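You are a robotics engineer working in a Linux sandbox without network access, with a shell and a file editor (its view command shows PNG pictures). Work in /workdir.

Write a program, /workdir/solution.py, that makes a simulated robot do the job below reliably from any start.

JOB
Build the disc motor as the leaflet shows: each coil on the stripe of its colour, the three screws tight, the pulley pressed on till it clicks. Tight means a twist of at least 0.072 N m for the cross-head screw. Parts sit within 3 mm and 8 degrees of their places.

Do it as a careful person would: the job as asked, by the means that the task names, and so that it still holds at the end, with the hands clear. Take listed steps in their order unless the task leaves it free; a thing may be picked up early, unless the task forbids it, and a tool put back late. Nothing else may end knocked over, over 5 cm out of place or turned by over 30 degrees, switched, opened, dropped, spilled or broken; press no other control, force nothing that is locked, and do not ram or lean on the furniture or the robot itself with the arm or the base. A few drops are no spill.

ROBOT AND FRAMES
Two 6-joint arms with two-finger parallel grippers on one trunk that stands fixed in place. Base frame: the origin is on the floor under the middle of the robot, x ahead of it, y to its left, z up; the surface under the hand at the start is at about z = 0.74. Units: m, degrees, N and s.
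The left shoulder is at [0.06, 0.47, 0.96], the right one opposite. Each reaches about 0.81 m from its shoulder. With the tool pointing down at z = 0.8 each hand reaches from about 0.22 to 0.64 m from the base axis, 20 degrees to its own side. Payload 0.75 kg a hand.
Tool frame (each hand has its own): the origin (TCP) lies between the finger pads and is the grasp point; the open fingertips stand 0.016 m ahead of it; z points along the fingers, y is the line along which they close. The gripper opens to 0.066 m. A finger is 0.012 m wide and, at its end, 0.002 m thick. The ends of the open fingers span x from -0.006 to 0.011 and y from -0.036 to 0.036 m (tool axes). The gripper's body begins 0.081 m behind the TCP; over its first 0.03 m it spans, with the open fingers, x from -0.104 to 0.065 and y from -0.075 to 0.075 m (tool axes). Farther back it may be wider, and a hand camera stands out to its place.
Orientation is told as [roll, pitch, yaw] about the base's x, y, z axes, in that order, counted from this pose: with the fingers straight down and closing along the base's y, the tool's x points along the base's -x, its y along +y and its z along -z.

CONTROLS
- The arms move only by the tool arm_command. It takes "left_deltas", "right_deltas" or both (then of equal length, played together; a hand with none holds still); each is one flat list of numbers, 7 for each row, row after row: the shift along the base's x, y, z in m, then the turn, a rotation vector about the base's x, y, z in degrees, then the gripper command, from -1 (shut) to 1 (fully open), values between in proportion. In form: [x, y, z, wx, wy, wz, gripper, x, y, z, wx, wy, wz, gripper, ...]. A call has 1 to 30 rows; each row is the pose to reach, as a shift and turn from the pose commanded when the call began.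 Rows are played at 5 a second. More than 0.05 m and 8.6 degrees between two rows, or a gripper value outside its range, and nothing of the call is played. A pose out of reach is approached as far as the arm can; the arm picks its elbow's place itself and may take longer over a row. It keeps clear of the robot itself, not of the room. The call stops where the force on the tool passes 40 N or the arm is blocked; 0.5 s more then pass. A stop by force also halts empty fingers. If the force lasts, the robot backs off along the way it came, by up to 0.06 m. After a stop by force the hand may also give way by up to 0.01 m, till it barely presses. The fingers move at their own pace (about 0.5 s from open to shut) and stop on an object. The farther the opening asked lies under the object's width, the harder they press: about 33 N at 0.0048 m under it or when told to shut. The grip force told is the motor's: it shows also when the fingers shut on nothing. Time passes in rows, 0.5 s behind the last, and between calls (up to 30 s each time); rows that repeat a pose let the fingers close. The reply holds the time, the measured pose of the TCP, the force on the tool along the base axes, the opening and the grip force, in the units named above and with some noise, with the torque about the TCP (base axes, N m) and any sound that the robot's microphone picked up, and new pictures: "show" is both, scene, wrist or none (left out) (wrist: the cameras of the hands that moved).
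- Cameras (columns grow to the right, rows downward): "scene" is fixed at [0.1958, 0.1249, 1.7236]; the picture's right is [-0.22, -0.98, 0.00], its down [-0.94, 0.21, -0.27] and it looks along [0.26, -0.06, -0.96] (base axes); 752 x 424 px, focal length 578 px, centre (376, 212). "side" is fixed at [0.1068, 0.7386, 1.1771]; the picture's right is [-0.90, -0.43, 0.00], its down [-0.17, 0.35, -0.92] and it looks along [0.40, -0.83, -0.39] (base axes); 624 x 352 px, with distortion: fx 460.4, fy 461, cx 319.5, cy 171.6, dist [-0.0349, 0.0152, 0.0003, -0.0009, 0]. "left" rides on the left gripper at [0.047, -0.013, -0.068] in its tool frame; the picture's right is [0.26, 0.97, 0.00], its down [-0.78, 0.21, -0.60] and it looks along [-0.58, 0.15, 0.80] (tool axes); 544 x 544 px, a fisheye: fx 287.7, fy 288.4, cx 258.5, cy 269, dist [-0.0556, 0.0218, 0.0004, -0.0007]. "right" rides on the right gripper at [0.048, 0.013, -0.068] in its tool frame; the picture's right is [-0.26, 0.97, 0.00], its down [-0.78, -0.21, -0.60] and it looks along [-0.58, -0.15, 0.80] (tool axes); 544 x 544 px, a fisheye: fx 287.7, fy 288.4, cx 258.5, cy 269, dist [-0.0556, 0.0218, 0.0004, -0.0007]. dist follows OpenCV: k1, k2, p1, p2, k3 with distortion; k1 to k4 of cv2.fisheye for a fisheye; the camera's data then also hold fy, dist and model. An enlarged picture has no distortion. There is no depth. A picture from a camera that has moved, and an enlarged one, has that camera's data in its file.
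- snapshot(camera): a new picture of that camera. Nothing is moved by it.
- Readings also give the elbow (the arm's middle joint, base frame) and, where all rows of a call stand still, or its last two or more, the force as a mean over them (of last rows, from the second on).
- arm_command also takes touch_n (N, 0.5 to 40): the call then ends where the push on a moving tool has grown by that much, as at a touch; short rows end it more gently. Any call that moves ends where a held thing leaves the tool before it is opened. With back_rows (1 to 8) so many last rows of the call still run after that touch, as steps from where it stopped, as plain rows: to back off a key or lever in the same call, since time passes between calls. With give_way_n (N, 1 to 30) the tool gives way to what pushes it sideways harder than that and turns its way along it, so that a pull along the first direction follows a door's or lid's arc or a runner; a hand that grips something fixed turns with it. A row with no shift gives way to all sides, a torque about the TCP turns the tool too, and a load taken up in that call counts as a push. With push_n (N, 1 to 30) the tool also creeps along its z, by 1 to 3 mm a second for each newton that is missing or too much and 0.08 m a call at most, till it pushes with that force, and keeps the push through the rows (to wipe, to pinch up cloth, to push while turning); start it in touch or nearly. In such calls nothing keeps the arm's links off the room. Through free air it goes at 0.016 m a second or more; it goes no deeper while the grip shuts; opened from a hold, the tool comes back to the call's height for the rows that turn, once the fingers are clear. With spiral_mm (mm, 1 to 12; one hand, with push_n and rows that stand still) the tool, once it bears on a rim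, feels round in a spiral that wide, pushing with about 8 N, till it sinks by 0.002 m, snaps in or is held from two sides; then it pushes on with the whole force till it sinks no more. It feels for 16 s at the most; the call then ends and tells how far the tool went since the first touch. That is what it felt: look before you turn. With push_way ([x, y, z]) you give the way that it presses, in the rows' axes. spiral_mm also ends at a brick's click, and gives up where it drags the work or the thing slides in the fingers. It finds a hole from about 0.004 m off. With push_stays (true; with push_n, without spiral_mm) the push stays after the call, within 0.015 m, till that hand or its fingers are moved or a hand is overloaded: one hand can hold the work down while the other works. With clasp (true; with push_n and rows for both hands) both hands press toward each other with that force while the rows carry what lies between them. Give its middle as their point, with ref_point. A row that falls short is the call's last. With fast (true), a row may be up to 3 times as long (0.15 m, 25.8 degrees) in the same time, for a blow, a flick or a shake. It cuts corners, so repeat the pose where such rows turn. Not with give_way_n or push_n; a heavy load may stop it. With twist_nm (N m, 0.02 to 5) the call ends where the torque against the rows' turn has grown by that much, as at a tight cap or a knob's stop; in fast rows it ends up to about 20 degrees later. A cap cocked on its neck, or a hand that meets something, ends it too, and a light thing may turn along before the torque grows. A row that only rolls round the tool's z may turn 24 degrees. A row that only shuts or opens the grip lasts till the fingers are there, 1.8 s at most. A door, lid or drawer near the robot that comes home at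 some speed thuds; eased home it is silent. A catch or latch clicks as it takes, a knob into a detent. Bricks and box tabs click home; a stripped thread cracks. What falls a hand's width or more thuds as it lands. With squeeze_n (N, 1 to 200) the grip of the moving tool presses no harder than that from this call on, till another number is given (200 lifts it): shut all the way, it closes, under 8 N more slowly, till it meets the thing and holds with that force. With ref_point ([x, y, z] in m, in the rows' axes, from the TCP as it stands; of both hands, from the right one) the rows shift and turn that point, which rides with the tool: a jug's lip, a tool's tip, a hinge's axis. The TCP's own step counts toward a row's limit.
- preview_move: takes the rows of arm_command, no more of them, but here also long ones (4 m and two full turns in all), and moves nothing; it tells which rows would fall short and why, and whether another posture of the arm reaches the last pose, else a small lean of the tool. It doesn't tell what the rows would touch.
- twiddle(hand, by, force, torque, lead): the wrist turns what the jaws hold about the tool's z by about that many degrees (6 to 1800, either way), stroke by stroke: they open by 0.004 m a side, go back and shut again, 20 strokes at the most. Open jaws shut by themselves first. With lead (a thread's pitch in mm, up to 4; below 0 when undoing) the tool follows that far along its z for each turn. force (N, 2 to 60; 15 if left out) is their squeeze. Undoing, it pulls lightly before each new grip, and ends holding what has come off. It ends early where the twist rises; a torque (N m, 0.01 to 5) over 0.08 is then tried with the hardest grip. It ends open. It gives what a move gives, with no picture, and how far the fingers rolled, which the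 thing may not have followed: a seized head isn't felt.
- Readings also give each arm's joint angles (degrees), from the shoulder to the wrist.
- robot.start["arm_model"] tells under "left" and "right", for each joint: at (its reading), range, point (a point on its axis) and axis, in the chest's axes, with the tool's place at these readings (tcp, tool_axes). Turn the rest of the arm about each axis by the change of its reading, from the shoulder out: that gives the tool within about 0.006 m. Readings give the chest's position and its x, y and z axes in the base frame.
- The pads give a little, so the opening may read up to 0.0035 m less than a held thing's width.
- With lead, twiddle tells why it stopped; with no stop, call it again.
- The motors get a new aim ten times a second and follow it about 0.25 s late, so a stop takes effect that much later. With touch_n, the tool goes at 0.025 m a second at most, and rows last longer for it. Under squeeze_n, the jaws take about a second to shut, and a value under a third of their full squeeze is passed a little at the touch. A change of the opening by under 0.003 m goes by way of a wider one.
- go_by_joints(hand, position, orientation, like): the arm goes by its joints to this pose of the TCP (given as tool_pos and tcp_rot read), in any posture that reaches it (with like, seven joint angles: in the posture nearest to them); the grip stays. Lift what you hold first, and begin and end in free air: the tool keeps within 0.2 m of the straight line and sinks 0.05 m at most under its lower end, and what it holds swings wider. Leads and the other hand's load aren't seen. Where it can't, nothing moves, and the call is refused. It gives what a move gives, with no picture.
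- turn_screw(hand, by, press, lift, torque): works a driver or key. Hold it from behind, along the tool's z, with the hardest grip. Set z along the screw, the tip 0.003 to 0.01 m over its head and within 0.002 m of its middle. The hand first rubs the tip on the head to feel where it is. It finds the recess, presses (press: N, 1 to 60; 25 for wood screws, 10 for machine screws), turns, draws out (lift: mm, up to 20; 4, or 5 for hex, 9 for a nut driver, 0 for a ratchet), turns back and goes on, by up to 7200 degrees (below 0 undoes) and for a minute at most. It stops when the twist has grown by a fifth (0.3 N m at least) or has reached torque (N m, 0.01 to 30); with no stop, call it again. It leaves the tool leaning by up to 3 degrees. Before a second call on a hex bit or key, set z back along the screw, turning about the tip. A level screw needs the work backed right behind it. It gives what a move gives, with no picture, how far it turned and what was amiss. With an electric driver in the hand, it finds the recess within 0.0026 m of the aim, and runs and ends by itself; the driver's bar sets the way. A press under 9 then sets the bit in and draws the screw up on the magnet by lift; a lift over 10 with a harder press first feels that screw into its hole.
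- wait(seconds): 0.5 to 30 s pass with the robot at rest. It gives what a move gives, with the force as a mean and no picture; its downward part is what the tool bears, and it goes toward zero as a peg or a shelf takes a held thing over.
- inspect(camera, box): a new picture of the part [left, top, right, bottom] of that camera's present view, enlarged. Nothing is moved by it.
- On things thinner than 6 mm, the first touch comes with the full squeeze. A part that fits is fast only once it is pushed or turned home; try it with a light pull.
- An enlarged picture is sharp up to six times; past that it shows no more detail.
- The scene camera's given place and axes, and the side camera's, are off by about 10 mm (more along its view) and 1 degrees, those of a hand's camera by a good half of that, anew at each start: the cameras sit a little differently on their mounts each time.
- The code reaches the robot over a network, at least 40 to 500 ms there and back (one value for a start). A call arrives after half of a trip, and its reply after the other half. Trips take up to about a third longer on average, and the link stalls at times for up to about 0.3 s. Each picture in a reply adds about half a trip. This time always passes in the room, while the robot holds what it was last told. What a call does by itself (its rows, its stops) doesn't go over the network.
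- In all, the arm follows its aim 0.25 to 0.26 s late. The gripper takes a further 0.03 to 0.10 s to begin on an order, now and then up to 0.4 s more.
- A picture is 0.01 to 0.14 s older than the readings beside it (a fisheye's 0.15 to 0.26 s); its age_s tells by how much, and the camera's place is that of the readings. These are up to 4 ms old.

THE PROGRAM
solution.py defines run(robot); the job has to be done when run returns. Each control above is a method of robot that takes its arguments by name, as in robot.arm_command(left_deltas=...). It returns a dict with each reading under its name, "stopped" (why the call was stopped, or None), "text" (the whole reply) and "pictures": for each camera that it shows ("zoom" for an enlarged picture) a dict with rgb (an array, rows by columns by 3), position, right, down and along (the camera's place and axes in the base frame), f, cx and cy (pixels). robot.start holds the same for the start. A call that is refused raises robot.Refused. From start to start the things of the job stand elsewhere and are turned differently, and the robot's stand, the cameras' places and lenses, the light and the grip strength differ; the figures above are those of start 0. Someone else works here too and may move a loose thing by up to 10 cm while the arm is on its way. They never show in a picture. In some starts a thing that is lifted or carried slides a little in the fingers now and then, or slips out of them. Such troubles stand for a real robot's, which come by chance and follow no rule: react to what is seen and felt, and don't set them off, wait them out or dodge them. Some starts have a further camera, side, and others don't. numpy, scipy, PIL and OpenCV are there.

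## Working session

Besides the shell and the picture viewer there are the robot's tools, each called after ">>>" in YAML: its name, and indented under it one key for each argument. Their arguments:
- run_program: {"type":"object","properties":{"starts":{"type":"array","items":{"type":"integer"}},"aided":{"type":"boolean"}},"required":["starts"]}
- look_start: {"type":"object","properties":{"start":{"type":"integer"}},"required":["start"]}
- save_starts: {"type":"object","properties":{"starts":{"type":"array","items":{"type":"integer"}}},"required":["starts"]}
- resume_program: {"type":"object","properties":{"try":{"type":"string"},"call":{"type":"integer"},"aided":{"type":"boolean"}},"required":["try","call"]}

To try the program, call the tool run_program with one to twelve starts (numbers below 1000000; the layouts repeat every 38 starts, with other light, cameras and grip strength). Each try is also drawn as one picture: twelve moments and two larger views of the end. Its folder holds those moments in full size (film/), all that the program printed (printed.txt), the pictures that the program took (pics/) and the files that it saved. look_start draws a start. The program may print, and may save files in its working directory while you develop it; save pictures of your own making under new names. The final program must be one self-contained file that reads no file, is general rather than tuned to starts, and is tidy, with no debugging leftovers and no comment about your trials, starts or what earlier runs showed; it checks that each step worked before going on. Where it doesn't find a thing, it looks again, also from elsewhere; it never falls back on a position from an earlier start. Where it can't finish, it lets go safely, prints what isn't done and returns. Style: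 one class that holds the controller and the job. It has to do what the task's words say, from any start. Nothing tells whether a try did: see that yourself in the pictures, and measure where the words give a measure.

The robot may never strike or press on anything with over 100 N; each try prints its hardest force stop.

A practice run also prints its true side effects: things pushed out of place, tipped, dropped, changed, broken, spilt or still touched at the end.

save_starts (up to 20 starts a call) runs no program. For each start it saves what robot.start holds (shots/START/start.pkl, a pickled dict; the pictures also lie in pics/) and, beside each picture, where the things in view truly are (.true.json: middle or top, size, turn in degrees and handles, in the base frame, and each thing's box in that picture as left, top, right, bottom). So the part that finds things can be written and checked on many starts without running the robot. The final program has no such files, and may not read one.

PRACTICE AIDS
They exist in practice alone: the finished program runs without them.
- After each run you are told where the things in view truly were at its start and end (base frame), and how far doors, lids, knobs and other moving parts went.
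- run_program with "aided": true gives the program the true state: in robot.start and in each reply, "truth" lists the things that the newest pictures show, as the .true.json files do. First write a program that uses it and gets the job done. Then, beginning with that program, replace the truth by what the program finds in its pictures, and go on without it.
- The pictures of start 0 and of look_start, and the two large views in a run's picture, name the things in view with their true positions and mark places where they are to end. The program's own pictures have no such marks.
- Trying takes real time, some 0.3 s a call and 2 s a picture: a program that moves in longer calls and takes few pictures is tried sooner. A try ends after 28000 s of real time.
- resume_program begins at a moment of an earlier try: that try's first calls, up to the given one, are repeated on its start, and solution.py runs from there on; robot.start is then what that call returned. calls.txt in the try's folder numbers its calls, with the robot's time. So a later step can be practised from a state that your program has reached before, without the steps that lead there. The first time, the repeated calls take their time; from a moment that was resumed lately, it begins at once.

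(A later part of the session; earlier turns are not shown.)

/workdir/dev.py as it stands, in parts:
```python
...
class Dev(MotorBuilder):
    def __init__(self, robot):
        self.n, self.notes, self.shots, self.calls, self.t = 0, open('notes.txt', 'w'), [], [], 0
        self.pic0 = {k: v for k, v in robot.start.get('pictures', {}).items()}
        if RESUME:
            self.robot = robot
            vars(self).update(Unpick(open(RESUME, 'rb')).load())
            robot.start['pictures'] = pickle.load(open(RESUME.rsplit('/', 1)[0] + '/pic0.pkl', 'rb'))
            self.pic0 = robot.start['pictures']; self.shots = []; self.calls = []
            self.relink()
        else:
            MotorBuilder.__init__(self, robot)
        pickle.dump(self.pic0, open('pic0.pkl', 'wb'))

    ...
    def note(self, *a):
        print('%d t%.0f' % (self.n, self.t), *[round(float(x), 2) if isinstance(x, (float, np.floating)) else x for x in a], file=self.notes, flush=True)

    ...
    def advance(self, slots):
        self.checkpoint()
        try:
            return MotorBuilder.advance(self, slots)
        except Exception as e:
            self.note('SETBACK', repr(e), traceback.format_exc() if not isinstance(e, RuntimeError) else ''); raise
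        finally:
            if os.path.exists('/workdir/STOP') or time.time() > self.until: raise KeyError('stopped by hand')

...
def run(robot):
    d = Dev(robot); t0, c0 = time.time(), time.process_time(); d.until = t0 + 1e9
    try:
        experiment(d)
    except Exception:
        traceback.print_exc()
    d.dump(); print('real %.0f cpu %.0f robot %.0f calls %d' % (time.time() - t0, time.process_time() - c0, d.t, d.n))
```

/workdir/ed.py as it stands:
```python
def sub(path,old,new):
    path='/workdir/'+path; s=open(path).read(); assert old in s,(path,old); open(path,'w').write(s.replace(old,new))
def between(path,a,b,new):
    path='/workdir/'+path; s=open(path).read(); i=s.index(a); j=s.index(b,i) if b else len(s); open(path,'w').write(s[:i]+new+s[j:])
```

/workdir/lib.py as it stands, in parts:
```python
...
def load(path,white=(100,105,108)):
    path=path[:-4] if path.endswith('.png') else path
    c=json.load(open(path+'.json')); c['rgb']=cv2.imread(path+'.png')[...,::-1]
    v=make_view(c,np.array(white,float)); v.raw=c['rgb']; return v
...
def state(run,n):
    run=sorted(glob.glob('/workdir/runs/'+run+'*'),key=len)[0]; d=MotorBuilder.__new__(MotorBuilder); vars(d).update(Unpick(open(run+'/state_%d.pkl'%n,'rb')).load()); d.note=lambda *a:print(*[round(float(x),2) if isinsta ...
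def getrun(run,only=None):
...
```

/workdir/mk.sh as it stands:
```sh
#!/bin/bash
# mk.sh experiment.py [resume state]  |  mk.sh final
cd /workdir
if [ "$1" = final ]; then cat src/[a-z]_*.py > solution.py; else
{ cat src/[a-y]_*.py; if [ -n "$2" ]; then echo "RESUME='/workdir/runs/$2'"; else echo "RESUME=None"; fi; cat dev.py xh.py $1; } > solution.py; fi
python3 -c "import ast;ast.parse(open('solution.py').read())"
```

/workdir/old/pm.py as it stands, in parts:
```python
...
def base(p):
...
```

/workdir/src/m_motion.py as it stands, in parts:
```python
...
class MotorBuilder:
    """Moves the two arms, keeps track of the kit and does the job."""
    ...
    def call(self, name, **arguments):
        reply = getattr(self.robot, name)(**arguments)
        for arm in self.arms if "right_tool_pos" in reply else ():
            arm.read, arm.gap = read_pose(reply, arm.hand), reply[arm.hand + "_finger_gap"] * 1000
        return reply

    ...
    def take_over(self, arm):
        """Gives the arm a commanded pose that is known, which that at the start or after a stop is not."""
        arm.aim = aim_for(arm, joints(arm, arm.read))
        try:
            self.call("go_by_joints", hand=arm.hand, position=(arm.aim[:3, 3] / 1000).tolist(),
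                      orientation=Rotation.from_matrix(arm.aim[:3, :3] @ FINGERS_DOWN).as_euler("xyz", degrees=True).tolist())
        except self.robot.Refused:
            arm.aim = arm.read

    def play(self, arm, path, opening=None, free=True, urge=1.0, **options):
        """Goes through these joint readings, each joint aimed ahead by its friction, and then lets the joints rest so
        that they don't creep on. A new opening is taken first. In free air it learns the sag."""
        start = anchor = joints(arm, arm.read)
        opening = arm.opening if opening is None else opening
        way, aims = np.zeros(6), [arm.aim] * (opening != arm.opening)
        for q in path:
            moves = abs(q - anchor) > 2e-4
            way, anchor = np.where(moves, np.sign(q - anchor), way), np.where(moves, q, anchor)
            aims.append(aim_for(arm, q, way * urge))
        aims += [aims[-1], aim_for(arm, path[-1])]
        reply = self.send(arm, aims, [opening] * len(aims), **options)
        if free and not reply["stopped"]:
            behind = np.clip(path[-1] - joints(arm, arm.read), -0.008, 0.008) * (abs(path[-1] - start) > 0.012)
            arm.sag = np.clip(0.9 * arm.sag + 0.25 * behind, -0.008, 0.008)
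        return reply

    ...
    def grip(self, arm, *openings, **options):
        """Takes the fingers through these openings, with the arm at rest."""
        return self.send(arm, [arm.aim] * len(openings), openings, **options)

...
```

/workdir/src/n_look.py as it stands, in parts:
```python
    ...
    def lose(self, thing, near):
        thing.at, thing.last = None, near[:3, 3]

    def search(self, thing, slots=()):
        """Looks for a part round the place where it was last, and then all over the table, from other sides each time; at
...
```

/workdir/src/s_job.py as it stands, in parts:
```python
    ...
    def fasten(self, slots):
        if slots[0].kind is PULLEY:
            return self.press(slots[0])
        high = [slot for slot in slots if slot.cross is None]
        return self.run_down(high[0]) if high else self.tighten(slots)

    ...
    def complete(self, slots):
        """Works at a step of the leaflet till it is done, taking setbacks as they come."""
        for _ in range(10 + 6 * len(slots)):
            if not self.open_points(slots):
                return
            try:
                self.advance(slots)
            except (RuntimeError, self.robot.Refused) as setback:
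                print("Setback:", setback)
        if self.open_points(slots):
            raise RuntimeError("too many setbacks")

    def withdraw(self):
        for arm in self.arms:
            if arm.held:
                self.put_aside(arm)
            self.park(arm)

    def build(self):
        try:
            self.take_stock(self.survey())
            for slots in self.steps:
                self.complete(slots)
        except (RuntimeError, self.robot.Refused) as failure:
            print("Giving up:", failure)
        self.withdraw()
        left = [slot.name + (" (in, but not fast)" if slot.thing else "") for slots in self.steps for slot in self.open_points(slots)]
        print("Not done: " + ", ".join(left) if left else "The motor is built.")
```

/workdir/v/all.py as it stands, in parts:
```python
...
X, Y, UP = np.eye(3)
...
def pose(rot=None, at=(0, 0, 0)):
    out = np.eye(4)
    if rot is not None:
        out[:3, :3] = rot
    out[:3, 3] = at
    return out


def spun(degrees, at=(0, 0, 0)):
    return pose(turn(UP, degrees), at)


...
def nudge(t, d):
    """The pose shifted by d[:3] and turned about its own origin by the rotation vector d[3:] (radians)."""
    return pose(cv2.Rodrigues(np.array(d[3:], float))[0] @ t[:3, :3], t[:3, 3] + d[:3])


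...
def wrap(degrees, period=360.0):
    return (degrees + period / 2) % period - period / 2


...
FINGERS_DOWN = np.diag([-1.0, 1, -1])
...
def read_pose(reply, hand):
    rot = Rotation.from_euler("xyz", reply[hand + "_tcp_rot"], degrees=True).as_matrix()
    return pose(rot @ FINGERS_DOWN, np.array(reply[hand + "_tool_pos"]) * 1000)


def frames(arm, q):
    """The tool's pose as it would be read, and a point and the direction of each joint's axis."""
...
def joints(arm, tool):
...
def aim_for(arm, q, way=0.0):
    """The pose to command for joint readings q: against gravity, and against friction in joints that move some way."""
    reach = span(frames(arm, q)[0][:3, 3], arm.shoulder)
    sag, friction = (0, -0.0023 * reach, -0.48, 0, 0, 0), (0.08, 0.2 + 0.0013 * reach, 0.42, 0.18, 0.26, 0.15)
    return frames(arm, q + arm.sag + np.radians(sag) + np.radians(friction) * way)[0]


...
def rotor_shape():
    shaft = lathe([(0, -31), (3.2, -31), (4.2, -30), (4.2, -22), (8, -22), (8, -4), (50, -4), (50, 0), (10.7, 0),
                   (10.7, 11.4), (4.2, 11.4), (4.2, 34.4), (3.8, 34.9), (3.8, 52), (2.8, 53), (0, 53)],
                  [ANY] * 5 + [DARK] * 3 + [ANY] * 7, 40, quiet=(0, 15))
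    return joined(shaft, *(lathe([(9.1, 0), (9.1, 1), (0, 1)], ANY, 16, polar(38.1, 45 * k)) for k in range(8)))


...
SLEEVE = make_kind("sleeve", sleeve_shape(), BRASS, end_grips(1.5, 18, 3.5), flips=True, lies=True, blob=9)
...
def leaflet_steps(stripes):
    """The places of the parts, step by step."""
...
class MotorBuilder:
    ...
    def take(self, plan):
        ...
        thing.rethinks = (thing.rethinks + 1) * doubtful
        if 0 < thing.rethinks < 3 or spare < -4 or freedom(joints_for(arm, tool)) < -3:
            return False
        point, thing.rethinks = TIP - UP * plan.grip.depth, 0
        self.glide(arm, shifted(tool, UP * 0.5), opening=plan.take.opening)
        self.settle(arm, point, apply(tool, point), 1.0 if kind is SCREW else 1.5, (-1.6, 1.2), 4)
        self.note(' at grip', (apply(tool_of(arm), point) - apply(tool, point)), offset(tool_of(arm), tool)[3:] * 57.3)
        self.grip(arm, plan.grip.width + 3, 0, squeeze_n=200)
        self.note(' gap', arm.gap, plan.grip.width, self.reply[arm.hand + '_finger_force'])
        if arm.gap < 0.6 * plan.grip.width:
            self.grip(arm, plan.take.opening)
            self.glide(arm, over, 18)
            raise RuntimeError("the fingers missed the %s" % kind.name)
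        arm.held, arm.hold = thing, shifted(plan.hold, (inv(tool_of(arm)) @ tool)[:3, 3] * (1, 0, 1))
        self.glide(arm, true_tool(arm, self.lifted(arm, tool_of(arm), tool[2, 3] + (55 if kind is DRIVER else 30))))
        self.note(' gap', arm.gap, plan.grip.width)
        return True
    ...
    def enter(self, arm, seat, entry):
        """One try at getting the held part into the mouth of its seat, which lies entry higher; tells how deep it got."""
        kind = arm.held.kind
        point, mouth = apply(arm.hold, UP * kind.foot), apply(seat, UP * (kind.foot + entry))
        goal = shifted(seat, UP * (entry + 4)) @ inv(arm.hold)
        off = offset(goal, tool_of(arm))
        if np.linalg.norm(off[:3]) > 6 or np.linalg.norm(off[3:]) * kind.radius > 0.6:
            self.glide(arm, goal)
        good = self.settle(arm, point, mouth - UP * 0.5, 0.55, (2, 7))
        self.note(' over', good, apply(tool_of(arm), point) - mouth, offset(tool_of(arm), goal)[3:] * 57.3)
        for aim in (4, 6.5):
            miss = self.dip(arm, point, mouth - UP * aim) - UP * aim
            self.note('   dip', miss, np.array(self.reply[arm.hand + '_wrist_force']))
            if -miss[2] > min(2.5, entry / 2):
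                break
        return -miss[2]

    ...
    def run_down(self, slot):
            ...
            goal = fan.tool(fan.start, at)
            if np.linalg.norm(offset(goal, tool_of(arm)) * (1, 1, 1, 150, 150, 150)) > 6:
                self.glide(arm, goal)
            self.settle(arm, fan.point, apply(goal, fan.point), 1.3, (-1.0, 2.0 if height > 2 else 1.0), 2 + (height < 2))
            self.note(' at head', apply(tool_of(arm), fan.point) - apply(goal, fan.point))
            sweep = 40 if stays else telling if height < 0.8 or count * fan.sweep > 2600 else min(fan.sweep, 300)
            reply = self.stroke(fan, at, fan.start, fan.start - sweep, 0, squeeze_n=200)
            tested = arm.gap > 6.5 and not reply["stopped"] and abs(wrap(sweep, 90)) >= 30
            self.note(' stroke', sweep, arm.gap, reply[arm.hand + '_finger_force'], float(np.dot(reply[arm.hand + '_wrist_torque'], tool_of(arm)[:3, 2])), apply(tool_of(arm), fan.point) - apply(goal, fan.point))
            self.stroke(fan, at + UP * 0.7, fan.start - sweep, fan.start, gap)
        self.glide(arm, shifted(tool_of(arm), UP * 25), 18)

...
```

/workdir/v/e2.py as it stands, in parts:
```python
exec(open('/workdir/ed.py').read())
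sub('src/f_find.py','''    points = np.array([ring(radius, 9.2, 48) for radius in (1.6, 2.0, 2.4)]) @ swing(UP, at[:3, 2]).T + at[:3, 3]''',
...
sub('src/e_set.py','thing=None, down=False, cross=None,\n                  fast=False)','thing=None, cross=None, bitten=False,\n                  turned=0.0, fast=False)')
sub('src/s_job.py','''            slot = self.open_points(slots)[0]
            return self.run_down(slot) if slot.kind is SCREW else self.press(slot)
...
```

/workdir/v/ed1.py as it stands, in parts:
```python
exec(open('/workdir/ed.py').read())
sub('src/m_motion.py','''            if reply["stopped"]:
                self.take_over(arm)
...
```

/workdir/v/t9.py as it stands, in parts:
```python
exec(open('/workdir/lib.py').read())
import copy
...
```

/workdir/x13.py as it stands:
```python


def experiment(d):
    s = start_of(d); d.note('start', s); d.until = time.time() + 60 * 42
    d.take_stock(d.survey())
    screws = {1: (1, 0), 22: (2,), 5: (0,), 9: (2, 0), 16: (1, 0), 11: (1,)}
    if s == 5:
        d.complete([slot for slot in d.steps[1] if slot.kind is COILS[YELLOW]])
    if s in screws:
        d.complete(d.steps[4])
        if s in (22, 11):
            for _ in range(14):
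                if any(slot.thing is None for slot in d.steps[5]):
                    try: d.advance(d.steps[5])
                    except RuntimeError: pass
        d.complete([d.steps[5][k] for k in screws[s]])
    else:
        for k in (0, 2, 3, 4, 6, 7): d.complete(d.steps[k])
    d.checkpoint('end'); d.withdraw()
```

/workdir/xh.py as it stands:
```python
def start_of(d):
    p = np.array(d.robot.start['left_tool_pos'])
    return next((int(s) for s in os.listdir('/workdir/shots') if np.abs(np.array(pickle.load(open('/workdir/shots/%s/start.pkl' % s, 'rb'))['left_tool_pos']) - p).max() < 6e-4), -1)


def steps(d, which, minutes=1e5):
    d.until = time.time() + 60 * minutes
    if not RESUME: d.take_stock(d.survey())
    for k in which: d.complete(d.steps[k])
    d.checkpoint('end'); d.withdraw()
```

```bash
cd /workdir && python3 - <<'E'
exec(open('/workdir/ed.py').read())
sub('src/m_motion.py','[arm.aim] * (opening != arm.opening)','[arm.aim] if opening != arm.opening else []')
sub('dev.py','        traceback.print_exc()\n',"        d.note('CRASH', traceback.format_exc()); print(traceback.format_exc().strip().split('\\n')[-1])\n")
sub('src/s_job.py','except (RuntimeError, self.robot.Refused) as setback','except Exception as setback')
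sub('src/s_job.py','except (RuntimeError, self.robot.Refused) as failure','except Exception as failure')
sub('dev.py',"raise KeyError('stopped by hand')","raise KeyboardInterrupt('stopped by hand')")
sub('dev.py',"""        experiment(d)
    except Exception:""","""        experiment(d)
    except BaseException:""")
E
ls runs/032_start20; grep -A30 "arm_command" runs/031_start1/calls.txt | head -3 | cut -c1-200; cat > v/mock.py <<'E'
"""Smoke test: an ideal robot, and vision that believes its guesses.  mock.py RUN STATE [final]"""
exec(open('/workdir/lib.py').read())
import traceback
run,n=sys.argv[1],int(sys.argv[2]); d=state(run,n); quiet=len(sys.argv)<4
folder=sorted(glob.glob('/workdir/runs/'+run+'*'),key=len)[0]
pic0=pickle.load(open(folder+'/pic0.pkl','rb'))
vars(d).update({k:v for k,v in dict(leeway=0.0).items() if k not in vars(d)})
for old,new in zip(sum(d.steps,[]),sum(leaflet_steps(d.stripes),[])): vars(old).update({k:v for k,v in vars(new).items() if k not in ('thing','fast','cross','bitten','turned')})
class Mock:
    class Refused(Exception): pass
    def __init__(s): s.start=dict(pictures=pic0); s.pose={a.hand:a.aim.copy() for a in d.arms}; s.open={a.hand:66. for a in d.arms}; s.t=0; s.calls=0; s.pics=0
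    def reply(s,**k):
        r=dict(stopped=None,text='a click' if WHERE[0]=='press' else '',time_s=s.t,**k); s.calls+=1
        for a in d.arms:
            h=a.hand; q=joints(a,s.pose[h]); q=q-(joints(a,aim_for(a,q))-q); T=frames(a,q)[0]
            r.update({h+'_tool_pos':T[:3,3]/1000,h+'_tcp_rot':Rotation.from_matrix(T[:3,:3]@FINGERS_DOWN).as_euler('xyz',degrees=True),h+'_finger_gap':max(s.open[h],WIDTH[0])/1000,h+'_wrist_force':[0,0,0],h+'_wrist_torque':[0,0,0],h+'_finger_force':0})
        return r
    def arm_command(s,left_deltas=None,right_deltas=None,**k):
        h='left' if left_deltas else 'right'; rows=np.reshape(left_deltas or right_deltas,(-1,7)); json.dumps([left_deltas,right_deltas,k]); assert 1<=len(rows)<=30
        assert np.linalg.norm(np.diff(np.r_[np.zeros((1,3)),rows[:,:3]],axis=0),axis=1).max()<0.05
        s.pose[h]=nudge(s.pose[h],np.r_[rows[-1,:3]*1000,np.radians(rows[-1,3:6])]); s.open[h]=(rows[-1,6]+1)*33; s.t+=len(rows)*.2+.8
        return s.reply()
    def go_by_joints(s,hand,position,orientation):
        s.pose[hand]=pose(Rotation.from_euler('xyz',orientation,degrees=True).as_matrix()@FINGERS_DOWN,np.array(position)*1000); return s.reply()
    def picture(s,camera):
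        a=[a for a in d.arms if a.hand==camera][0]; T=a.read@a.camera; s.pics+=1; s.t+=.5
        return {**pic0[camera],'position':T[:3,3]/1000,'right':T[:3,0],'down':T[:3,1],'along':T[:3,2]}
    def snapshot(s,camera): return s.reply(pictures={camera:s.picture(camera)})
    def inspect(s,camera,box): json.dumps(box); return s.reply(pictures={'zoom':s.picture(camera)})
WHERE,WIDTH,CROSS=[''],[9.],[0.]
def fit(shape,guess,views,firm,searches,count=200,prior=None): return Record(at=guess,score=0.8,count=300,info=np.eye(6))
def likeness(*a): return 0.8
def strip_support(*a): return 0.
def cross_angle(*a): return wrap(CROSS[0],90)
def wrapm(name,before):
    f=getattr(MotorBuilder,name)
    def g(self,*a,**k):
        before(*a,**k); WHERE[0]=name; r=f(self,*a,**k); WHERE[0]=''; return r
    setattr(MotorBuilder,name,g)
wrapm('take',lambda p:WIDTH.__setitem__(0,p.grip.width-1)); wrapm('run_down',lambda *a:WIDTH.__setitem__(0,8.)); wrapm('press',lambda *a:0); wrapm('twist',lambda *a:CROSS.__setitem__(0,CROSS[0]-25))
call=MotorBuilder.call
def call2(self,name,**k): self.reply=call(self,name,**k); return self.reply
MotorBuilder.call=call2; MotorBuilder.truths=lambda s:''
adv=MotorBuilder.advance
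def adv2(self,slots):
    try: adv(self,slots)
    except Exception as e:
        if not isinstance(e,RuntimeError): traceback.print_exc(); sys.exit()
        raise
MotorBuilder.advance=adv2
if quiet: d.note=lambda *a:print(*a) if 'PLAN' in str(a[0]) and os.environ.get('P') else None
d.robot=Mock(); t0=time.process_time()
for k in eval(os.environ.get('STEPS','range(8)')): d.complete(d.steps[k]); print('step',k,'robot %.0f calls %d pics %d cpu %.0f'%(d.robot.t,d.robot.calls,d.robot.pics,time.process_time()-t0),flush=True)
d.withdraw()
E
timeout 500 python3 v/mock.py 032_start9 $(ls runs/032_start9/state_* | head -1 | tr -dc '0-9_\n' | sed 's/.*_//') 2>&1 | tail -30
```

```text
calls.txt
film
film.png
log.pkl
notes.txt
pic0.pkl
pics
printed.txt
solution.py
state_37.pkl
3 4.8 s arm_command
4 7.2 s arm_command
5 7.4 s snapshot
step 0 robot 29 calls 18 pics 5 cpu 5
step 1 robot 240 calls 151 pics 43 cpu 34
step 2 robot 269 calls 170 pics 49 cpu 39
step 3 robot 309 calls 194 pics 55 cpu 45
step 4 robot 335 calls 211 pics 60 cpu 48
step 5 robot 620 calls 367 pics 110 cpu 127
step 6 robot 653 calls 389 pics 116 cpu 135
step 7 robot 694 calls 418 pics 125 cpu 140
```

```bash
cd /workdir && cat > v/mock2.py <<'E'
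import os; os.environ['STEPS']='()'
exec(open('/workdir/v/mock.py').read())
t=[t for t in d.things if t.kind is SLEEVE][0]; d.lose(t,d.base@spun(0,UP*90)); d.search(t,d.steps[3]); print(t.at,t.fitted)
d.locate=lambda *a:False; d.lose(t,d.base@spun(0,UP*90)); d.search(t,d.steps[3]); print(t.at,t.fitted)
E
timeout 500 python3 v/mock2.py 032_start9 $(ls runs/032_start9/state_* | head -1 | sed 's/.*_//; s/.pkl//') 2>&1 | tail; ./mk.sh x13.py
```

```text
[[   1.      0.      0.    356.92]
 [   0.      1.      0.   -195.64]
 [   0.      0.      1.    755.55]
 [   0.      0.      0.      1.  ]] False
[[  0.99   0.11   0.   465.95]
 [ -0.11   0.99   0.    19.41]
 [  0.     0.     1.   805.2 ]
 [  0.     0.     0.     1.  ]] True
```

>>> run_program:
  starts: [1,22,5,9,16,11,20,21,0,13,10,19]
  aided: true

```text
start 1: the program ran to its end; ended at 622 s after 332 calls; force stops 0; side effects: none; picture: runs/033_start1/film.png
truly, at the start (base frame, m): red coil middle [0.598, -0.107, 0.755], turned -47.0 degrees; yellow coil middle [0.529, 0.207, 0.749], turned -85.0 degrees; blue coil middle [0.6, 0.012, 0.755], turned 17.0 degrees; red coil middle [0.513, 0.103, 0.758], turned -94.0 degrees; yellow coil middle [0.614, 0.093, 0.753], turned 93.0 degrees; blue coil middle [0.358, 0.001, 0.758], turned -94.0 degrees; ball bearing middle [0.415, -0.055, 0.761], turned -90.0 degrees; ball bearing middle [0.355, -0.055, 0.761], turned -90.0 degrees; black magnet rotor middle [0.421, 0.1, 0.791], turned -180.0 degrees; brass spacer sleeve middle [0.428, -0.303, 0.755], turned 77.0 degrees; three-armed end plate middle [0.521, -0.36, 0.768], turned -90.0 degrees; cross-head screw middle [0.316, -0.308, 0.759], turned 175.0 degrees; cross-head screw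 middle [0.397, -0.02, 0.759], turned -72.0 degrees; orange pulley middle [0.292, -0.031, 0.748], turned -89.0 degrees; stubby screwdriver middle [0.365, -0.409, 0.797], turned -84.0 degrees; motor base middle [0.471, -0.17, 0.78], turned -90.0 degrees
truly, at the end (base frame, m): red coil middle [0.6, -0.107, 0.755], turned -48.0 degrees; yellow coil middle [0.529, 0.207, 0.749], turned -85.0 degrees; blue coil middle [0.602, 0.011, 0.754], turned 17.0 degrees; red coil middle [0.513, 0.102, 0.758], turned -94.0 degrees; yellow coil middle [0.614, 0.093, 0.753], turned 93.0 degrees; blue coil middle [0.358, 0.0, 0.758], turned -95.0 degrees; ball bearing middle [0.415, -0.056, 0.761], turned -90.0 degrees; ball bearing middle [0.355, -0.056, 0.761], turned -90.0 degrees; black magnet rotor middle [0.421, 0.099, 0.791], turned -180.0 degrees; brass spacer sleeve middle [0.428, -0.304, 0.755], turned 77.0 degrees; three-armed end plate middle [0.496, -0.172, 0.814], turned -91.0 degrees; cross-head screw middle [0.575, -0.216, 0.759], turned 25.0 degrees; cross-head screw middle [0.448, -0.117, 0.809], turned 89.0 degrees; cross-head screw middle [0.544, -0.173, 0.809], turned -136.0 degrees; orange pulley middle [0.292, -0.031, 0.748], turned -89.0 degrees; stubby screwdriver middle [0.363, -0.41, 0.797], turned -89.0 degrees
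real 1693 cpu 70 robot 622 calls 332

start 22: the program ran to its end; ended at 639 s after 259 calls; force stops 0; side effects: none; picture: runs/033_start22/film.png
truly, at the start (base frame, m): red coil middle [0.292, 0.079, 0.749], turned -150.0 degrees; yellow coil middle [0.553, 0.098, 0.749], turned -164.0 degrees; blue coil middle [0.599, -0.195, 0.756], turned 167.0 degrees; red coil middle [0.323, -0.234, 0.758], turned -42.0 degrees; yellow coil middle [0.604, 0.069, 0.749], turned 3.0 degrees; blue coil middle [0.409, 0.09, 0.749], turned -30.0 degrees; ball bearing middle [0.415, -0.105, 0.761], turned -90.0 degrees; ball bearing middle [0.355, -0.105, 0.761], turned -90.0 degrees; black magnet rotor middle [0.39, -0.005, 0.798], turned -90.0 degrees; brass spacer sleeve middle [0.44, -0.436, 0.755], turned -53.0 degrees; three-armed end plate middle [0.521, -0.41, 0.768], turned -90.0 degrees; cross-head screw middle [0.428, -0.484, 0.759], turned 53.0 degrees; cross-head screw middle [0.481, -0.127, 0.759], turned 75.0 degrees; cross-head screw middle [0.299, -0.324, 0.743], turned 92.0 degrees; orange pulley middle [0.331, -0.392, 0.757], turned -90.0 degrees; stubby screwdriver middle [0.365, -0.459, 0.797], turned -84.0 degrees
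truly, at the end (base frame, m): red coil middle [0.292, 0.079, 0.749], turned -150.0 degrees; yellow coil middle [0.553, 0.098, 0.749], turned -164.0 degrees; blue coil middle [0.598, -0.195, 0.756], turned 171.0 degrees; red coil middle [0.323, -0.234, 0.758], turned -43.0 degrees; yellow coil middle [0.604, 0.069, 0.749], turned 3.0 degrees; blue coil middle [0.409, 0.09, 0.749], turned -30.0 degrees; ball bearing middle [0.415, -0.105, 0.761], turned -90.0 degrees; ball bearing middle [0.355, -0.105, 0.761], turned -90.0 degrees; black magnet rotor middle [0.39, -0.005, 0.798], turned -90.0 degrees; brass spacer sleeve middle [0.44, -0.436, 0.755], turned -53.0 degrees; three-armed end plate middle [0.496, -0.222, 0.814], turned -91.0 degrees; cross-head screw middle [0.449, -0.165, 0.814], turned 129.0 degrees; cross-head screw middle [0.447, -0.276, 0.809], turned 32.0 degrees; orange pulley middle [0.331, -0.392, 0.757], turned -90.0 degrees; stubby screwdriver middle [0.365, -0.459, 0.797], turned -88.0 degrees; motor base middle [0.47, -0.221, 0.78], turned -91.0 degrees
real 1547 cpu 131 robot 638 calls 259

start 5: the program ran to its end; ended at 756 s after 352 calls; force stops 0; side effects: none; picture: runs/033_start5/film.png
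truly, at the start (base frame, m): red coil middle [0.558, 0.163, 0.758], turned -104.0 degrees; yellow coil middle [0.652, -0.135, 0.754], turned -104.0 degrees; blue coil middle [0.44, -0.236, 0.758], turned 81.0 degrees; red coil middle [0.648, 0.168, 0.755], turned 74.0 degrees; yellow coil middle [0.649, -0.078, 0.755], turned -57.0 degrees; blue coil middle [0.39, 0.084, 0.758], turned 138.0 degrees; ball bearing middle [0.465, -0.005, 0.761], turned -90.0 degrees; ball bearing middle [0.405, -0.005, 0.761], turned -90.0 degrees; black magnet rotor middle [0.437, 0.186, 0.782], turned -105.0 degrees; brass spacer sleeve middle [0.536, 0.046, 0.755], turned 97.0 degrees; three-armed end plate middle [0.571, -0.31, 0.768], turned -90.0 degrees; cross-head screw middle [0.462, -0.272, 0.759], turned 157.0 degrees; cross-head screw middle [0.341, -0.296, 0.75], turned -14.0 degrees; cross-head screw middle [0.468, -0.305, 0.759], turned -147.0 degrees; orange pulley middle [0.351, -0.072, 0.754], turned -175.0 degrees; stubby screwdriver middle [0.415, -0.359, 0.797], turned -84.0 degrees
truly, at the end (base frame, m): red coil middle [0.56, 0.163, 0.758], turned -104.0 degrees; yellow coil middle [0.5, -0.101, 0.77], turned 59.0 degrees; blue coil middle [0.442, -0.236, 0.758], turned 81.0 degrees; red coil middle [0.65, 0.168, 0.755], turned 76.0 degrees; yellow coil middle [0.565, -0.14, 0.77], turned 59.0 degrees; blue coil middle [0.392, 0.084, 0.758], turned 138.0 degrees; ball bearing middle [0.467, -0.005, 0.761], turned -90.0 degrees; ball bearing middle [0.407, -0.005, 0.761], turned -90.0 degrees; black magnet rotor middle [0.437, 0.186, 0.782], turned -105.0 degrees; brass spacer sleeve middle [0.538, 0.046, 0.755], turned 97.0 degrees; three-armed end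 plate middle [0.548, -0.121, 0.814], turned -91.0 degrees; cross-head screw middle [0.341, -0.296, 0.75], turned -14.0 degrees; cross-head screw middle [0.47, -0.305, 0.759], turned -147.0 degrees; orange pulley middle [0.352, -0.072, 0.753], turned -175.0 degrees; stubby screwdriver middle [0.417, -0.351, 0.797], turned 94.0 degrees
real 2513 cpu 108 robot 756 calls 352

start 9: the program ran to its end; ended at 707 s after 314 calls; force stops 0; side effects: none; picture: runs/033_start9/film.png
truly, at the start (base frame, m): red coil middle [0.531, 0.204, 0.758], turned 58.0 degrees; yellow coil middle [0.559, 0.151, 0.758], turned -51.0 degrees; blue coil middle [0.652, 0.293, 0.749], turned 95.0 degrees; red coil middle [0.3, 0.146, 0.754], turned 99.0 degrees; yellow coil middle [0.563, 0.295, 0.758], turned 107.0 degrees; blue coil middle [0.301, 0.048, 0.755], turned 0.0 degrees; ball bearing middle [0.415, 0.145, 0.761], turned -90.0 degrees; ball bearing middle [0.355, 0.145, 0.761], turned -90.0 degrees; black magnet rotor middle [0.378, 0.267, 0.791], turned -46.0 degrees; brass spacer sleeve middle [0.325, -0.155, 0.755], turned 174.0 degrees; three-armed end plate middle [0.521, -0.16, 0.768], turned -90.0 degrees; cross-head screw middle [0.438, -0.211, 0.759], turned 103.0 degrees; cross-head screw middle [0.311, 0.001, 0.759], turned -62.0 degrees; cross-head screw middle [0.446, -0.25, 0.759], turned 52.0 degrees; orange pulley middle [0.425, -0.1, 0.757], turned -13.0 degrees; stubby screwdriver middle [0.365, -0.208, 0.797], turned -84.0 degrees
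truly, at the end (base frame, m): red coil middle [0.532, 0.204, 0.758], turned 58.0 degrees; yellow coil middle [0.559, 0.151, 0.758], turned -51.0 degrees; blue coil middle [0.652, 0.293, 0.749], turned 95.0 degrees; red coil middle [0.297, 0.145, 0.754], turned 92.0 degrees; yellow coil middle [0.563, 0.295, 0.758], turned 107.0 degrees; blue coil middle [0.299, 0.048, 0.754], turned 0.0 degrees; ball bearing middle [0.415, 0.145, 0.761], turned -90.0 degrees; ball bearing middle [0.355, 0.145, 0.761], turned -90.0 degrees; black magnet rotor middle [0.378, 0.267, 0.791], turned -47.0 degrees; brass spacer sleeve middle [0.325, -0.155, 0.755], turned 174.0 degrees; three-armed end plate middle [0.497, 0.03, 0.814], turned -91.0 degrees; cross-head screw middle [0.545, 0.03, 0.809], turned -128.0 degrees; cross-head screw middle [0.449, -0.025, 0.809], turned -113.0 degrees; cross-head screw middle [0.446, -0.25, 0.759], turned 52.0 degrees; orange pulley middle [0.425, -0.1, 0.757], turned -14.0 degrees; motor base middle [0.472, 0.03, 0.78], turned -90.0 degrees
KeyboardInterrupt: stopped by hand
real 2591 cpu 63 robot 707 calls 314

start 16: the program ran to its end; ended at 648 s after 385 calls; force stops 0; side effects: none; picture: runs/033_start16/film.png
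truly, at the start (base frame, m): red coil middle [0.503, 0.166, 0.749], turned -25.0 degrees; yellow coil middle [0.448, -0.05, 0.758], turned 79.0 degrees; blue coil middle [0.286, -0.192, 0.758], turned -40.0 degrees; red coil middle [0.539, 0.061, 0.758], turned 3.0 degrees; yellow coil middle [0.43, 0.169, 0.749], turned 51.0 degrees; blue coil middle [0.561, -0.019, 0.753], turned 168.0 degrees; ball bearing middle [0.365, -0.055, 0.761], turned -90.0 degrees; ball bearing middle [0.305, -0.055, 0.761], turned -90.0 degrees; black magnet rotor middle [0.315, 0.088, 0.791], turned -159.0 degrees; brass spacer sleeve middle [0.404, -0.435, 0.755], turned 99.0 degrees; three-armed end plate middle [0.471, -0.36, 0.768], turned -90.0 degrees; cross-head screw middle [0.535, -0.181, 0.759], turned -74.0 degrees; cross-head screw middle [0.362, 0.001, 0.759], turned 4.0 degrees; orange pulley middle [0.348, -0.354, 0.757], turned -179.0 degrees; motor base middle [0.421, -0.17, 0.78], turned -90.0 degrees; motor kit board middle [0.4, -0.17, 0.766], turned -90.0 degrees
truly, at the end (base frame, m): red coil middle [0.503, 0.166, 0.749], turned -25.0 degrees; yellow coil middle [0.445, -0.051, 0.758], turned 79.0 degrees; blue coil middle [0.283, -0.192, 0.758], turned -40.0 degrees; red coil middle [0.536, 0.061, 0.758], turned 3.0 degrees; yellow coil middle [0.43, 0.169, 0.749], turned 51.0 degrees; blue coil middle [0.561, -0.019, 0.753], turned 168.0 degrees; ball bearing middle [0.362, -0.055, 0.761], turned -90.0 degrees; ball bearing middle [0.302, -0.055, 0.761], turned -90.0 degrees; black magnet rotor middle [0.312, 0.088, 0.791], turned -159.0 degrees; brass spacer sleeve middle [0.401, -0.435, 0.755], turned 99.0 degrees; three-armed end plate middle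 [0.442, -0.171, 0.814], turned -90.0 degrees; cross-head screw middle [0.532, -0.181, 0.759], turned -74.0 degrees; cross-head screw middle [0.49, -0.17, 0.809], turned -58.0 degrees; cross-head screw middle [0.394, -0.115, 0.809], turned -152.0 degrees; orange pulley middle [0.345, -0.354, 0.757], turned -179.0 degrees; stubby screwdriver middle [0.312, -0.408, 0.797], turned -83.0 degrees
real 2081 cpu 79 robot 648 calls 385

start 11: the program ran to its end; ended at 799 s after 394 calls; force stops 0; side effects: none; picture: runs/033_start11/film.png
truly, at the start (base frame, m): red coil middle [0.49, 0.148, 0.758], turned -74.0 degrees; yellow coil middle [0.55, 0.137, 0.758], turned 134.0 degrees; blue coil middle [0.29, -0.052, 0.749], turned -48.0 degrees; red coil middle [0.583, 0.247, 0.749], turned 96.0 degrees; yellow coil middle [0.626, 0.215, 0.749], turned -1.0 degrees; blue coil middle [0.599, -0.121, 0.755], turned -69.0 degrees; ball bearing middle [0.415, 0.045, 0.761], turned -90.0 degrees; ball bearing middle [0.355, 0.045, 0.761], turned -90.0 degrees; black magnet rotor middle [0.444, 0.249, 0.782], turned -48.0 degrees; brass spacer sleeve middle [0.3, -0.243, 0.749], turned 89.0 degrees; three-armed end plate middle [0.521, -0.26, 0.768], turned -90.0 degrees; cross-head screw middle [0.603, -0.026, 0.75], turned 113.0 degrees; cross-head screw middle [0.397, -0.207, 0.759], turned 25.0 degrees; cross-head screw middle [0.292, -0.138, 0.75], turned 178.0 degrees; orange pulley middle [0.291, 0.075, 0.748], turned -49.0 degrees; stubby screwdriver middle [0.365, -0.309, 0.797], turned -84.0 degrees
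truly, at the end (base frame, m): red coil middle [0.491, 0.148, 0.758], turned -74.0 degrees; yellow coil middle [0.552, 0.137, 0.758], turned 134.0 degrees; blue coil middle [0.29, -0.052, 0.749], turned -48.0 degrees; red coil middle [0.583, 0.247, 0.749], turned 96.0 degrees; yellow coil middle [0.626, 0.215, 0.749], turned -1.0 degrees; blue coil middle [0.601, -0.12, 0.755], turned -72.0 degrees; ball bearing middle [0.417, 0.046, 0.761], turned -90.0 degrees; ball bearing middle [0.357, 0.046, 0.761], turned -90.0 degrees; black magnet rotor middle [0.444, 0.249, 0.782], turned -48.0 degrees; brass spacer sleeve middle [0.3, -0.243, 0.749], turned 89.0 degrees; three-armed end plate middle [0.497, -0.07, 0.814], turned -90.0 degrees; cross-head screw middle [0.545, -0.07, 0.814], turned -101.0 degrees; cross-head screw middle [0.449, -0.014, 0.809], turned 76.0 degrees; cross-head screw middle [0.449, -0.125, 0.814], turned 175.0 degrees; orange pulley middle [0.291, 0.075, 0.748], turned -49.0 degrees; motor base middle [0.472, -0.07, 0.78], turned -90.0 degrees
KeyboardInterrupt: stopped by hand
real 2644 cpu 98 robot 799 calls 394

start 20: the program ran to its end; ended at 461 s after 211 calls; force stops 1, the hardest at 40 N; side effects: none; picture: runs/033_start20/film.png
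truly, at the start (base frame, m): red coil middle [0.567, 0.254, 0.749], turned -124.0 degrees; yellow coil middle [0.292, 0.049, 0.749], turned 118.0 degrees; blue coil middle [0.587, 0.012, 0.758], turned 103.0 degrees; red coil middle [0.299, 0.143, 0.754], turned 54.0 degrees; yellow coil middle [0.408, 0.24, 0.749], turned 7.0 degrees; blue coil middle [0.615, 0.118, 0.753], turned 174.0 degrees; ball bearing middle [0.415, 0.045, 0.761], turned -90.0 degrees; ball bearing middle [0.355, 0.045, 0.761], turned -90.0 degrees; black magnet rotor middle [0.39, 0.145, 0.798], turned -90.0 degrees; brass spacer sleeve middle [0.6, -0.045, 0.75], turned 173.0 degrees; three-armed end plate middle [0.521, -0.26, 0.768], turned -90.0 degrees; cross-head screw middle [0.586, -0.076, 0.759], turned 44.0 degrees; cross-head screw middle [0.292, -0.215, 0.75], turned -39.0 degrees; cross-head screw middle [0.302, -0.157, 0.75], turned 125.0 degrees; orange pulley middle [0.347, -0.041, 0.757], turned -13.0 degrees; stubby screwdriver middle [0.365, -0.309, 0.797], turned -84.0 degrees
truly, at the end (base frame, m): red coil middle [0.567, 0.254, 0.749], turned -124.0 degrees; yellow coil middle [0.292, 0.049, 0.749], turned 118.0 degrees; blue coil middle [0.587, 0.012, 0.758], turned 103.0 degrees; red coil middle [0.299, 0.143, 0.754], turned 54.0 degrees; yellow coil middle [0.408, 0.24, 0.749], turned 7.0 degrees; blue coil middle [0.615, 0.118, 0.753], turned 174.0 degrees; ball bearing middle [0.481, -0.07, 0.817], turned -120.0 degrees; ball bearing middle [0.481, -0.07, 0.76], turned -89.0 degrees; black magnet rotor middle [0.481, -0.07, 0.798], turned -59.0 degrees; brass spacer sleeve middle [0.481, -0.07, 0.805], turned 45.0 degrees; three-armed end plate middle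 [0.497, -0.069, 0.814], turned -90.0 degrees; cross-head screw middle [0.575, -0.074, 0.752], turned 67.0 degrees; cross-head screw middle [0.292, -0.215, 0.75], turned -39.0 degrees; cross-head screw middle [0.302, -0.157, 0.75], turned 125.0 degrees; orange pulley middle [0.481, -0.07, 0.832], turned -29.0 degrees; stubby screwdriver middle [0.365, -0.309, 0.797], turned -83.0 degrees
Setback: no grip is found for the sleeve
real 1204 cpu 150 robot 461 calls 211

start 21: the program ran to its end; ended at 445 s after 215 calls; force stops 1, the hardest at 47 N; side effects: none; picture: runs/033_start21/film.png
truly, at the start (base frame, m): red coil middle [0.586, 0.077, 0.758], turned 69.0 degrees; yellow coil middle [0.479, 0.091, 0.758], turned -159.0 degrees; blue coil middle [0.502, -0.016, 0.758], turned -79.0 degrees; red coil middle [0.312, 0.05, 0.758], turned -20.0 degrees; yellow coil middle [0.617, -0.2, 0.753], turned -133.0 degrees; blue coil middle [0.525, 0.226, 0.749], turned 178.0 degrees; ball bearing middle [0.415, -0.005, 0.761], turned -90.0 degrees; ball bearing middle [0.355, -0.005, 0.761], turned -90.0 degrees; black magnet rotor middle [0.344, 0.164, 0.791], turned -124.0 degrees; brass spacer sleeve middle [0.278, -0.006, 0.746], turned -34.0 degrees; three-armed end plate middle [0.521, -0.31, 0.768], turned -90.0 degrees; cross-head screw middle [0.576, -0.214, 0.759], turned 158.0 degrees; cross-head screw middle [0.406, -0.34, 0.759], turned -32.0 degrees; cross-head screw middle [0.34, -0.288, 0.759], turned 87.0 degrees; orange pulley middle [0.596, -0.084, 0.755], turned -132.0 degrees; stubby screwdriver middle [0.365, -0.359, 0.797], turned -83.0 degrees
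truly, at the end (base frame, m): red coil middle [0.586, 0.077, 0.758], turned 69.0 degrees; yellow coil middle [0.479, 0.091, 0.758], turned -159.0 degrees; blue coil middle [0.502, -0.016, 0.758], turned -79.0 degrees; red coil middle [0.312, 0.05, 0.758], turned -20.0 degrees; yellow coil middle [0.617, -0.2, 0.753], turned -133.0 degrees; blue coil middle [0.525, 0.226, 0.749], turned 178.0 degrees; ball bearing middle [0.481, -0.12, 0.817], turned -170.0 degrees; ball bearing middle [0.481, -0.12, 0.76], turned -42.0 degrees; black magnet rotor middle [0.481, -0.12, 0.798], turned 130.0 degrees; brass spacer sleeve middle [0.481, -0.12, 0.805], turned -37.0 degrees; three-armed end plate middle [0.497, -0.12, 0.814], turned -90.0 degrees; cross-head screw middle [0.576, -0.214, 0.759], turned 159.0 degrees; cross-head screw middle [0.406, -0.34, 0.759], turned -32.0 degrees; cross-head screw middle [0.34, -0.288, 0.759], turned 87.0 degrees; orange pulley middle [0.481, -0.12, 0.832], turned 90.0 degrees; stubby screwdriver middle [0.366, -0.359, 0.797], turned -83.0 degrees
Setback: the fingers missed the pulley
real 1172 cpu 92 robot 445 calls 215

start 0: the program ran to its end; ended at 413 s after 222 calls; force stops 1, the hardest at 46 N; side effects: none; picture: runs/033_start0/film.png
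truly, at the start (base frame, m): red coil middle [0.55, 0.313, 0.749], turned 163.0 degrees; yellow coil middle [0.492, 0.144, 0.758], turned -88.0 degrees; blue coil middle [0.392, -0.222, 0.758], turned -176.0 degrees; red coil middle [0.6, 0.035, 0.755], turned -7.0 degrees; yellow coil middle [0.599, -0.107, 0.755], turned 131.0 degrees; blue coil middle [0.311, 0.073, 0.758], turned 60.0 degrees; ball bearing middle [0.415, 0.045, 0.761], turned -90.0 degrees; ball bearing middle [0.355, 0.045, 0.761], turned -90.0 degrees; black magnet rotor middle [0.376, 0.202, 0.791], turned 127.0 degrees; brass spacer sleeve middle [0.506, 0.229, 0.749], turned -176.0 degrees; three-armed end plate middle [0.521, -0.26, 0.768], turned -90.0 degrees; cross-head screw middle [0.416, -0.325, 0.759], turned 27.0 degrees; cross-head screw middle [0.32, -0.211, 0.759], turned 21.0 degrees; cross-head screw middle [0.292, -0.244, 0.75], turned 2.0 degrees; orange pulley middle [0.507, 0.046, 0.757], turned -35.0 degrees; motor kit board middle [0.45, -0.07, 0.766], turned -90.0 degrees
truly, at the end (base frame, m): red coil middle [0.55, 0.313, 0.749], turned 163.0 degrees; yellow coil middle [0.492, 0.144, 0.758], turned -88.0 degrees; blue coil middle [0.392, -0.222, 0.758], turned -176.0 degrees; red coil middle [0.6, 0.035, 0.755], turned -6.0 degrees; yellow coil middle [0.599, -0.107, 0.755], turned 131.0 degrees; blue coil middle [0.311, 0.073, 0.758], turned 60.0 degrees; ball bearing middle [0.481, -0.069, 0.817], turned -70.0 degrees; ball bearing middle [0.48, -0.069, 0.76], turned -88.0 degrees; black magnet rotor middle [0.48, -0.069, 0.798], turned -134.0 degrees; brass spacer sleeve middle [0.48, -0.069, 0.806], turned 77.0 degrees; three-armed end plate middle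 [0.497, -0.069, 0.814], turned -90.0 degrees; cross-head screw middle [0.416, -0.325, 0.759], turned 27.0 degrees; cross-head screw middle [0.32, -0.211, 0.759], turned 21.0 degrees; cross-head screw middle [0.292, -0.244, 0.75], turned 2.0 degrees; orange pulley middle [0.48, -0.069, 0.832], turned -18.0 degrees; stubby screwdriver middle [0.365, -0.308, 0.797], turned -83.0 degrees
Setback: the fingers missed the bearing
real 1012 cpu 83 robot 413 calls 222

start 13: the program ran to its end; ended at 341 s after 192 calls; force stops 0; side effects: none; picture: runs/033_start13/film.png
truly, at the start (base frame, m): red coil middle [0.552, 0.146, 0.758], turned -9.0 degrees; yellow coil middle [0.445, 0.234, 0.749], turned 179.0 degrees; blue coil middle [0.335, -0.135, 0.758], turned -28.0 degrees; red coil middle [0.298, 0.119, 0.754], turned 83.0 degrees; yellow coil middle [0.577, 0.211, 0.758], turned 142.0 degrees; blue coil middle [0.417, 0.105, 0.758], turned 117.0 degrees; ball bearing middle [0.415, 0.045, 0.761], turned -90.0 degrees; ball bearing middle [0.355, 0.045, 0.761], turned -90.0 degrees; black magnet rotor middle [0.358, 0.217, 0.78], turned 93.0 degrees; brass spacer sleeve middle [0.545, 0.104, 0.755], turned -12.0 degrees; three-armed end plate middle [0.521, -0.26, 0.768], turned -90.0 degrees; cross-head screw middle [0.294, -0.03, 0.75], turned 120.0 degrees; cross-head screw middle [0.417, -0.249, 0.759], turned -16.0 degrees; cross-head screw middle [0.319, -0.199, 0.759], turned -18.0 degrees; orange pulley middle [0.334, -0.251, 0.757], turned -164.0 degrees; stubby screwdriver middle [0.365, -0.309, 0.797], turned -83.0 degrees
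truly, at the end (base frame, m): red coil middle [0.552, 0.146, 0.758], turned -9.0 degrees; yellow coil middle [0.445, 0.234, 0.749], turned 179.0 degrees; blue coil middle [0.335, -0.135, 0.758], turned -28.0 degrees; red coil middle [0.298, 0.119, 0.754], turned 83.0 degrees; yellow coil middle [0.577, 0.211, 0.758], turned 142.0 degrees; blue coil middle [0.417, 0.105, 0.758], turned 117.0 degrees; ball bearing middle [0.48, -0.07, 0.817], turned -121.0 degrees; ball bearing middle [0.48, -0.07, 0.76], turned -93.0 degrees; black magnet rotor middle [0.48, -0.07, 0.798], turned 136.0 degrees; brass spacer sleeve middle [0.48, -0.07, 0.805], turned 13.0 degrees; three-armed end plate middle [0.497, -0.07, 0.814], turned -90.0 degrees; cross-head screw middle [0.294, -0.03, 0.75], turned 120.0 degrees; cross-head screw middle [0.417, -0.249, 0.759], turned -16.0 degrees; cross-head screw middle [0.319, -0.199, 0.759], turned -19.0 degrees; orange pulley middle [0.48, -0.07, 0.832], turned -89.0 degrees; stubby screwdriver middle [0.365, -0.308, 0.797], turned -83.0 degrees
real 999 cpu 71 robot 341 calls 192

start 10: the program ran to its end; ended at 325 s after 205 calls; force stops 0; side effects: motor rotor is still touched; picture: runs/033_start10/film.png
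truly, at the start (base frame, m): red coil middle [0.426, 0.137, 0.749], turned -88.0 degrees; yellow coil middle [0.563, -0.012, 0.758], turned 104.0 degrees; blue coil middle [0.32, -0.269, 0.758], turned -3.0 degrees; red coil middle [0.605, -0.109, 0.753], turned -91.0 degrees; yellow coil middle [0.314, -0.147, 0.758], turned -84.0 degrees; blue coil middle [0.34, 0.132, 0.749], turned -145.0 degrees; ball bearing middle [0.415, -0.055, 0.761], turned -90.0 degrees; ball bearing middle [0.355, -0.055, 0.761], turned -90.0 degrees; black magnet rotor middle [0.51, 0.163, 0.782], turned -11.0 degrees; brass spacer sleeve middle [0.409, 0.014, 0.755], turned -19.0 degrees; three-armed end plate middle [0.521, -0.36, 0.768], turned -90.0 degrees; cross-head screw middle [0.376, -0.351, 0.759], turned 9.0 degrees; cross-head screw middle [0.314, -0.181, 0.759], turned -148.0 degrees; cross-head screw middle [0.318, -0.402, 0.759], turned -54.0 degrees; orange pulley middle [0.336, 0.05, 0.757], turned -75.0 degrees; stubby screwdriver middle [0.365, -0.409, 0.797], turned -84.0 degrees
truly, at the end (base frame, m): red coil middle [0.426, 0.137, 0.749], turned -88.0 degrees; yellow coil middle [0.563, -0.012, 0.758], turned 104.0 degrees; blue coil middle [0.32, -0.269, 0.758], turned -3.0 degrees; red coil middle [0.605, -0.109, 0.753], turned -91.0 degrees; yellow coil middle [0.314, -0.147, 0.758], turned -84.0 degrees; blue coil middle [0.34, 0.132, 0.749], turned -145.0 degrees; ball bearing middle [0.415, -0.055, 0.761], turned -90.0 degrees; ball bearing middle [0.48, -0.17, 0.76], turned -124.0 degrees; black magnet rotor middle [0.399, 0.223, 0.793], turned 125.0 degrees; brass spacer sleeve middle [0.409, 0.014, 0.755], turned -19.0 degrees; three-armed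 end plate middle [0.521, -0.36, 0.768], turned -90.0 degrees; cross-head screw middle [0.376, -0.351, 0.759], turned 9.0 degrees; cross-head screw middle [0.314, -0.181, 0.759], turned -148.0 degrees; cross-head screw middle [0.318, -0.402, 0.759], turned -54.0 degrees; orange pulley middle [0.336, 0.05, 0.757], turned -75.0 degrees; stubby screwdriver middle [0.365, -0.409, 0.797], turned -83.0 degrees
Setback: the rotor sits badly in the fingers
Setback: the left arm doesn't get where it should
Setback: the left arm doesn't get where it should
Setback: the left arm doesn't get where it should
Setback: the left arm doesn't get where it should
Setback: the left arm doesn't get where it should
Setback: the left arm doesn't get where it should
Setback: the left arm doesn't get where it should
Setback: the left arm doesn't get where it should
Setback: the left arm doesn't get where it should
Setback: the left arm doesn't get where it should
Setback: the left arm doesn't get where it should
Setback: the left arm doesn't get where it should
Setback: the left arm doesn't get where it should
Setback: the left arm doesn't get where it should
Setback: the left arm doesn't get where it should
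RuntimeError: too many setbacks
real 741 cpu 64 robot 325 calls 205

start 19: the program ran to its end; ended at 471 s after 244 calls; force stops 1, the hardest at 48 N; side effects: none; picture: runs/033_start19/film.png
truly, at the start (base frame, m): red coil middle [0.479, 0.038, 0.758], turned 29.0 degrees; yellow coil middle [0.568, 0.091, 0.758], turned 88.0 degrees; blue coil middle [0.302, -0.233, 0.755], turned -6.0 degrees; red coil middle [0.347, 0.075, 0.758], turned -13.0 degrees; yellow coil middle [0.583, 0.192, 0.753], turned 6.0 degrees; blue coil middle [0.506, 0.124, 0.758], turned 104.0 degrees; ball bearing middle [0.415, -0.005, 0.761], turned -90.0 degrees; ball bearing middle [0.355, -0.005, 0.761], turned -90.0 degrees; black magnet rotor middle [0.424, 0.157, 0.791], turned 93.0 degrees; brass spacer sleeve middle [0.297, -0.043, 0.749], turned 90.0 degrees; three-armed end plate middle [0.521, -0.31, 0.768], turned -90.0 degrees; cross-head screw middle [0.378, -0.271, 0.759], turned 159.0 degrees; cross-head screw middle [0.505, -0.396, 0.759], turned -180.0 degrees; cross-head screw middle [0.433, -0.285, 0.759], turned 153.0 degrees; orange pulley middle [0.312, -0.105, 0.757], turned -146.0 degrees; stubby screwdriver middle [0.365, -0.358, 0.797], turned -83.0 degrees
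truly, at the end (base frame, m): red coil middle [0.479, 0.038, 0.758], turned 29.0 degrees; yellow coil middle [0.568, 0.091, 0.758], turned 88.0 degrees; blue coil middle [0.302, -0.233, 0.755], turned -4.0 degrees; red coil middle [0.347, 0.075, 0.758], turned -13.0 degrees; yellow coil middle [0.583, 0.192, 0.753], turned 6.0 degrees; blue coil middle [0.506, 0.124, 0.758], turned 104.0 degrees; ball bearing middle [0.481, -0.119, 0.817], turned -180.0 degrees; ball bearing middle [0.481, -0.119, 0.76], turned -105.0 degrees; black magnet rotor middle [0.481, -0.119, 0.798], turned 0.0 degrees; brass spacer sleeve middle [0.481, -0.119, 0.805], turned 4.0 degrees; three-armed end plate middle [0.497, -0.119, 0.814], turned -90.0 degrees; cross-head screw middle [0.378, -0.271, 0.759], turned 159.0 degrees; cross-head screw middle [0.505, -0.396, 0.759], turned -180.0 degrees; cross-head screw middle [0.433, -0.285, 0.759], turned 153.0 degrees; orange pulley middle [0.481, -0.119, 0.832], turned -177.0 degrees; stubby screwdriver middle [0.366, -0.358, 0.797], turned -84.0 degrees
real 1208 cpu 92 robot 471 calls 244
```

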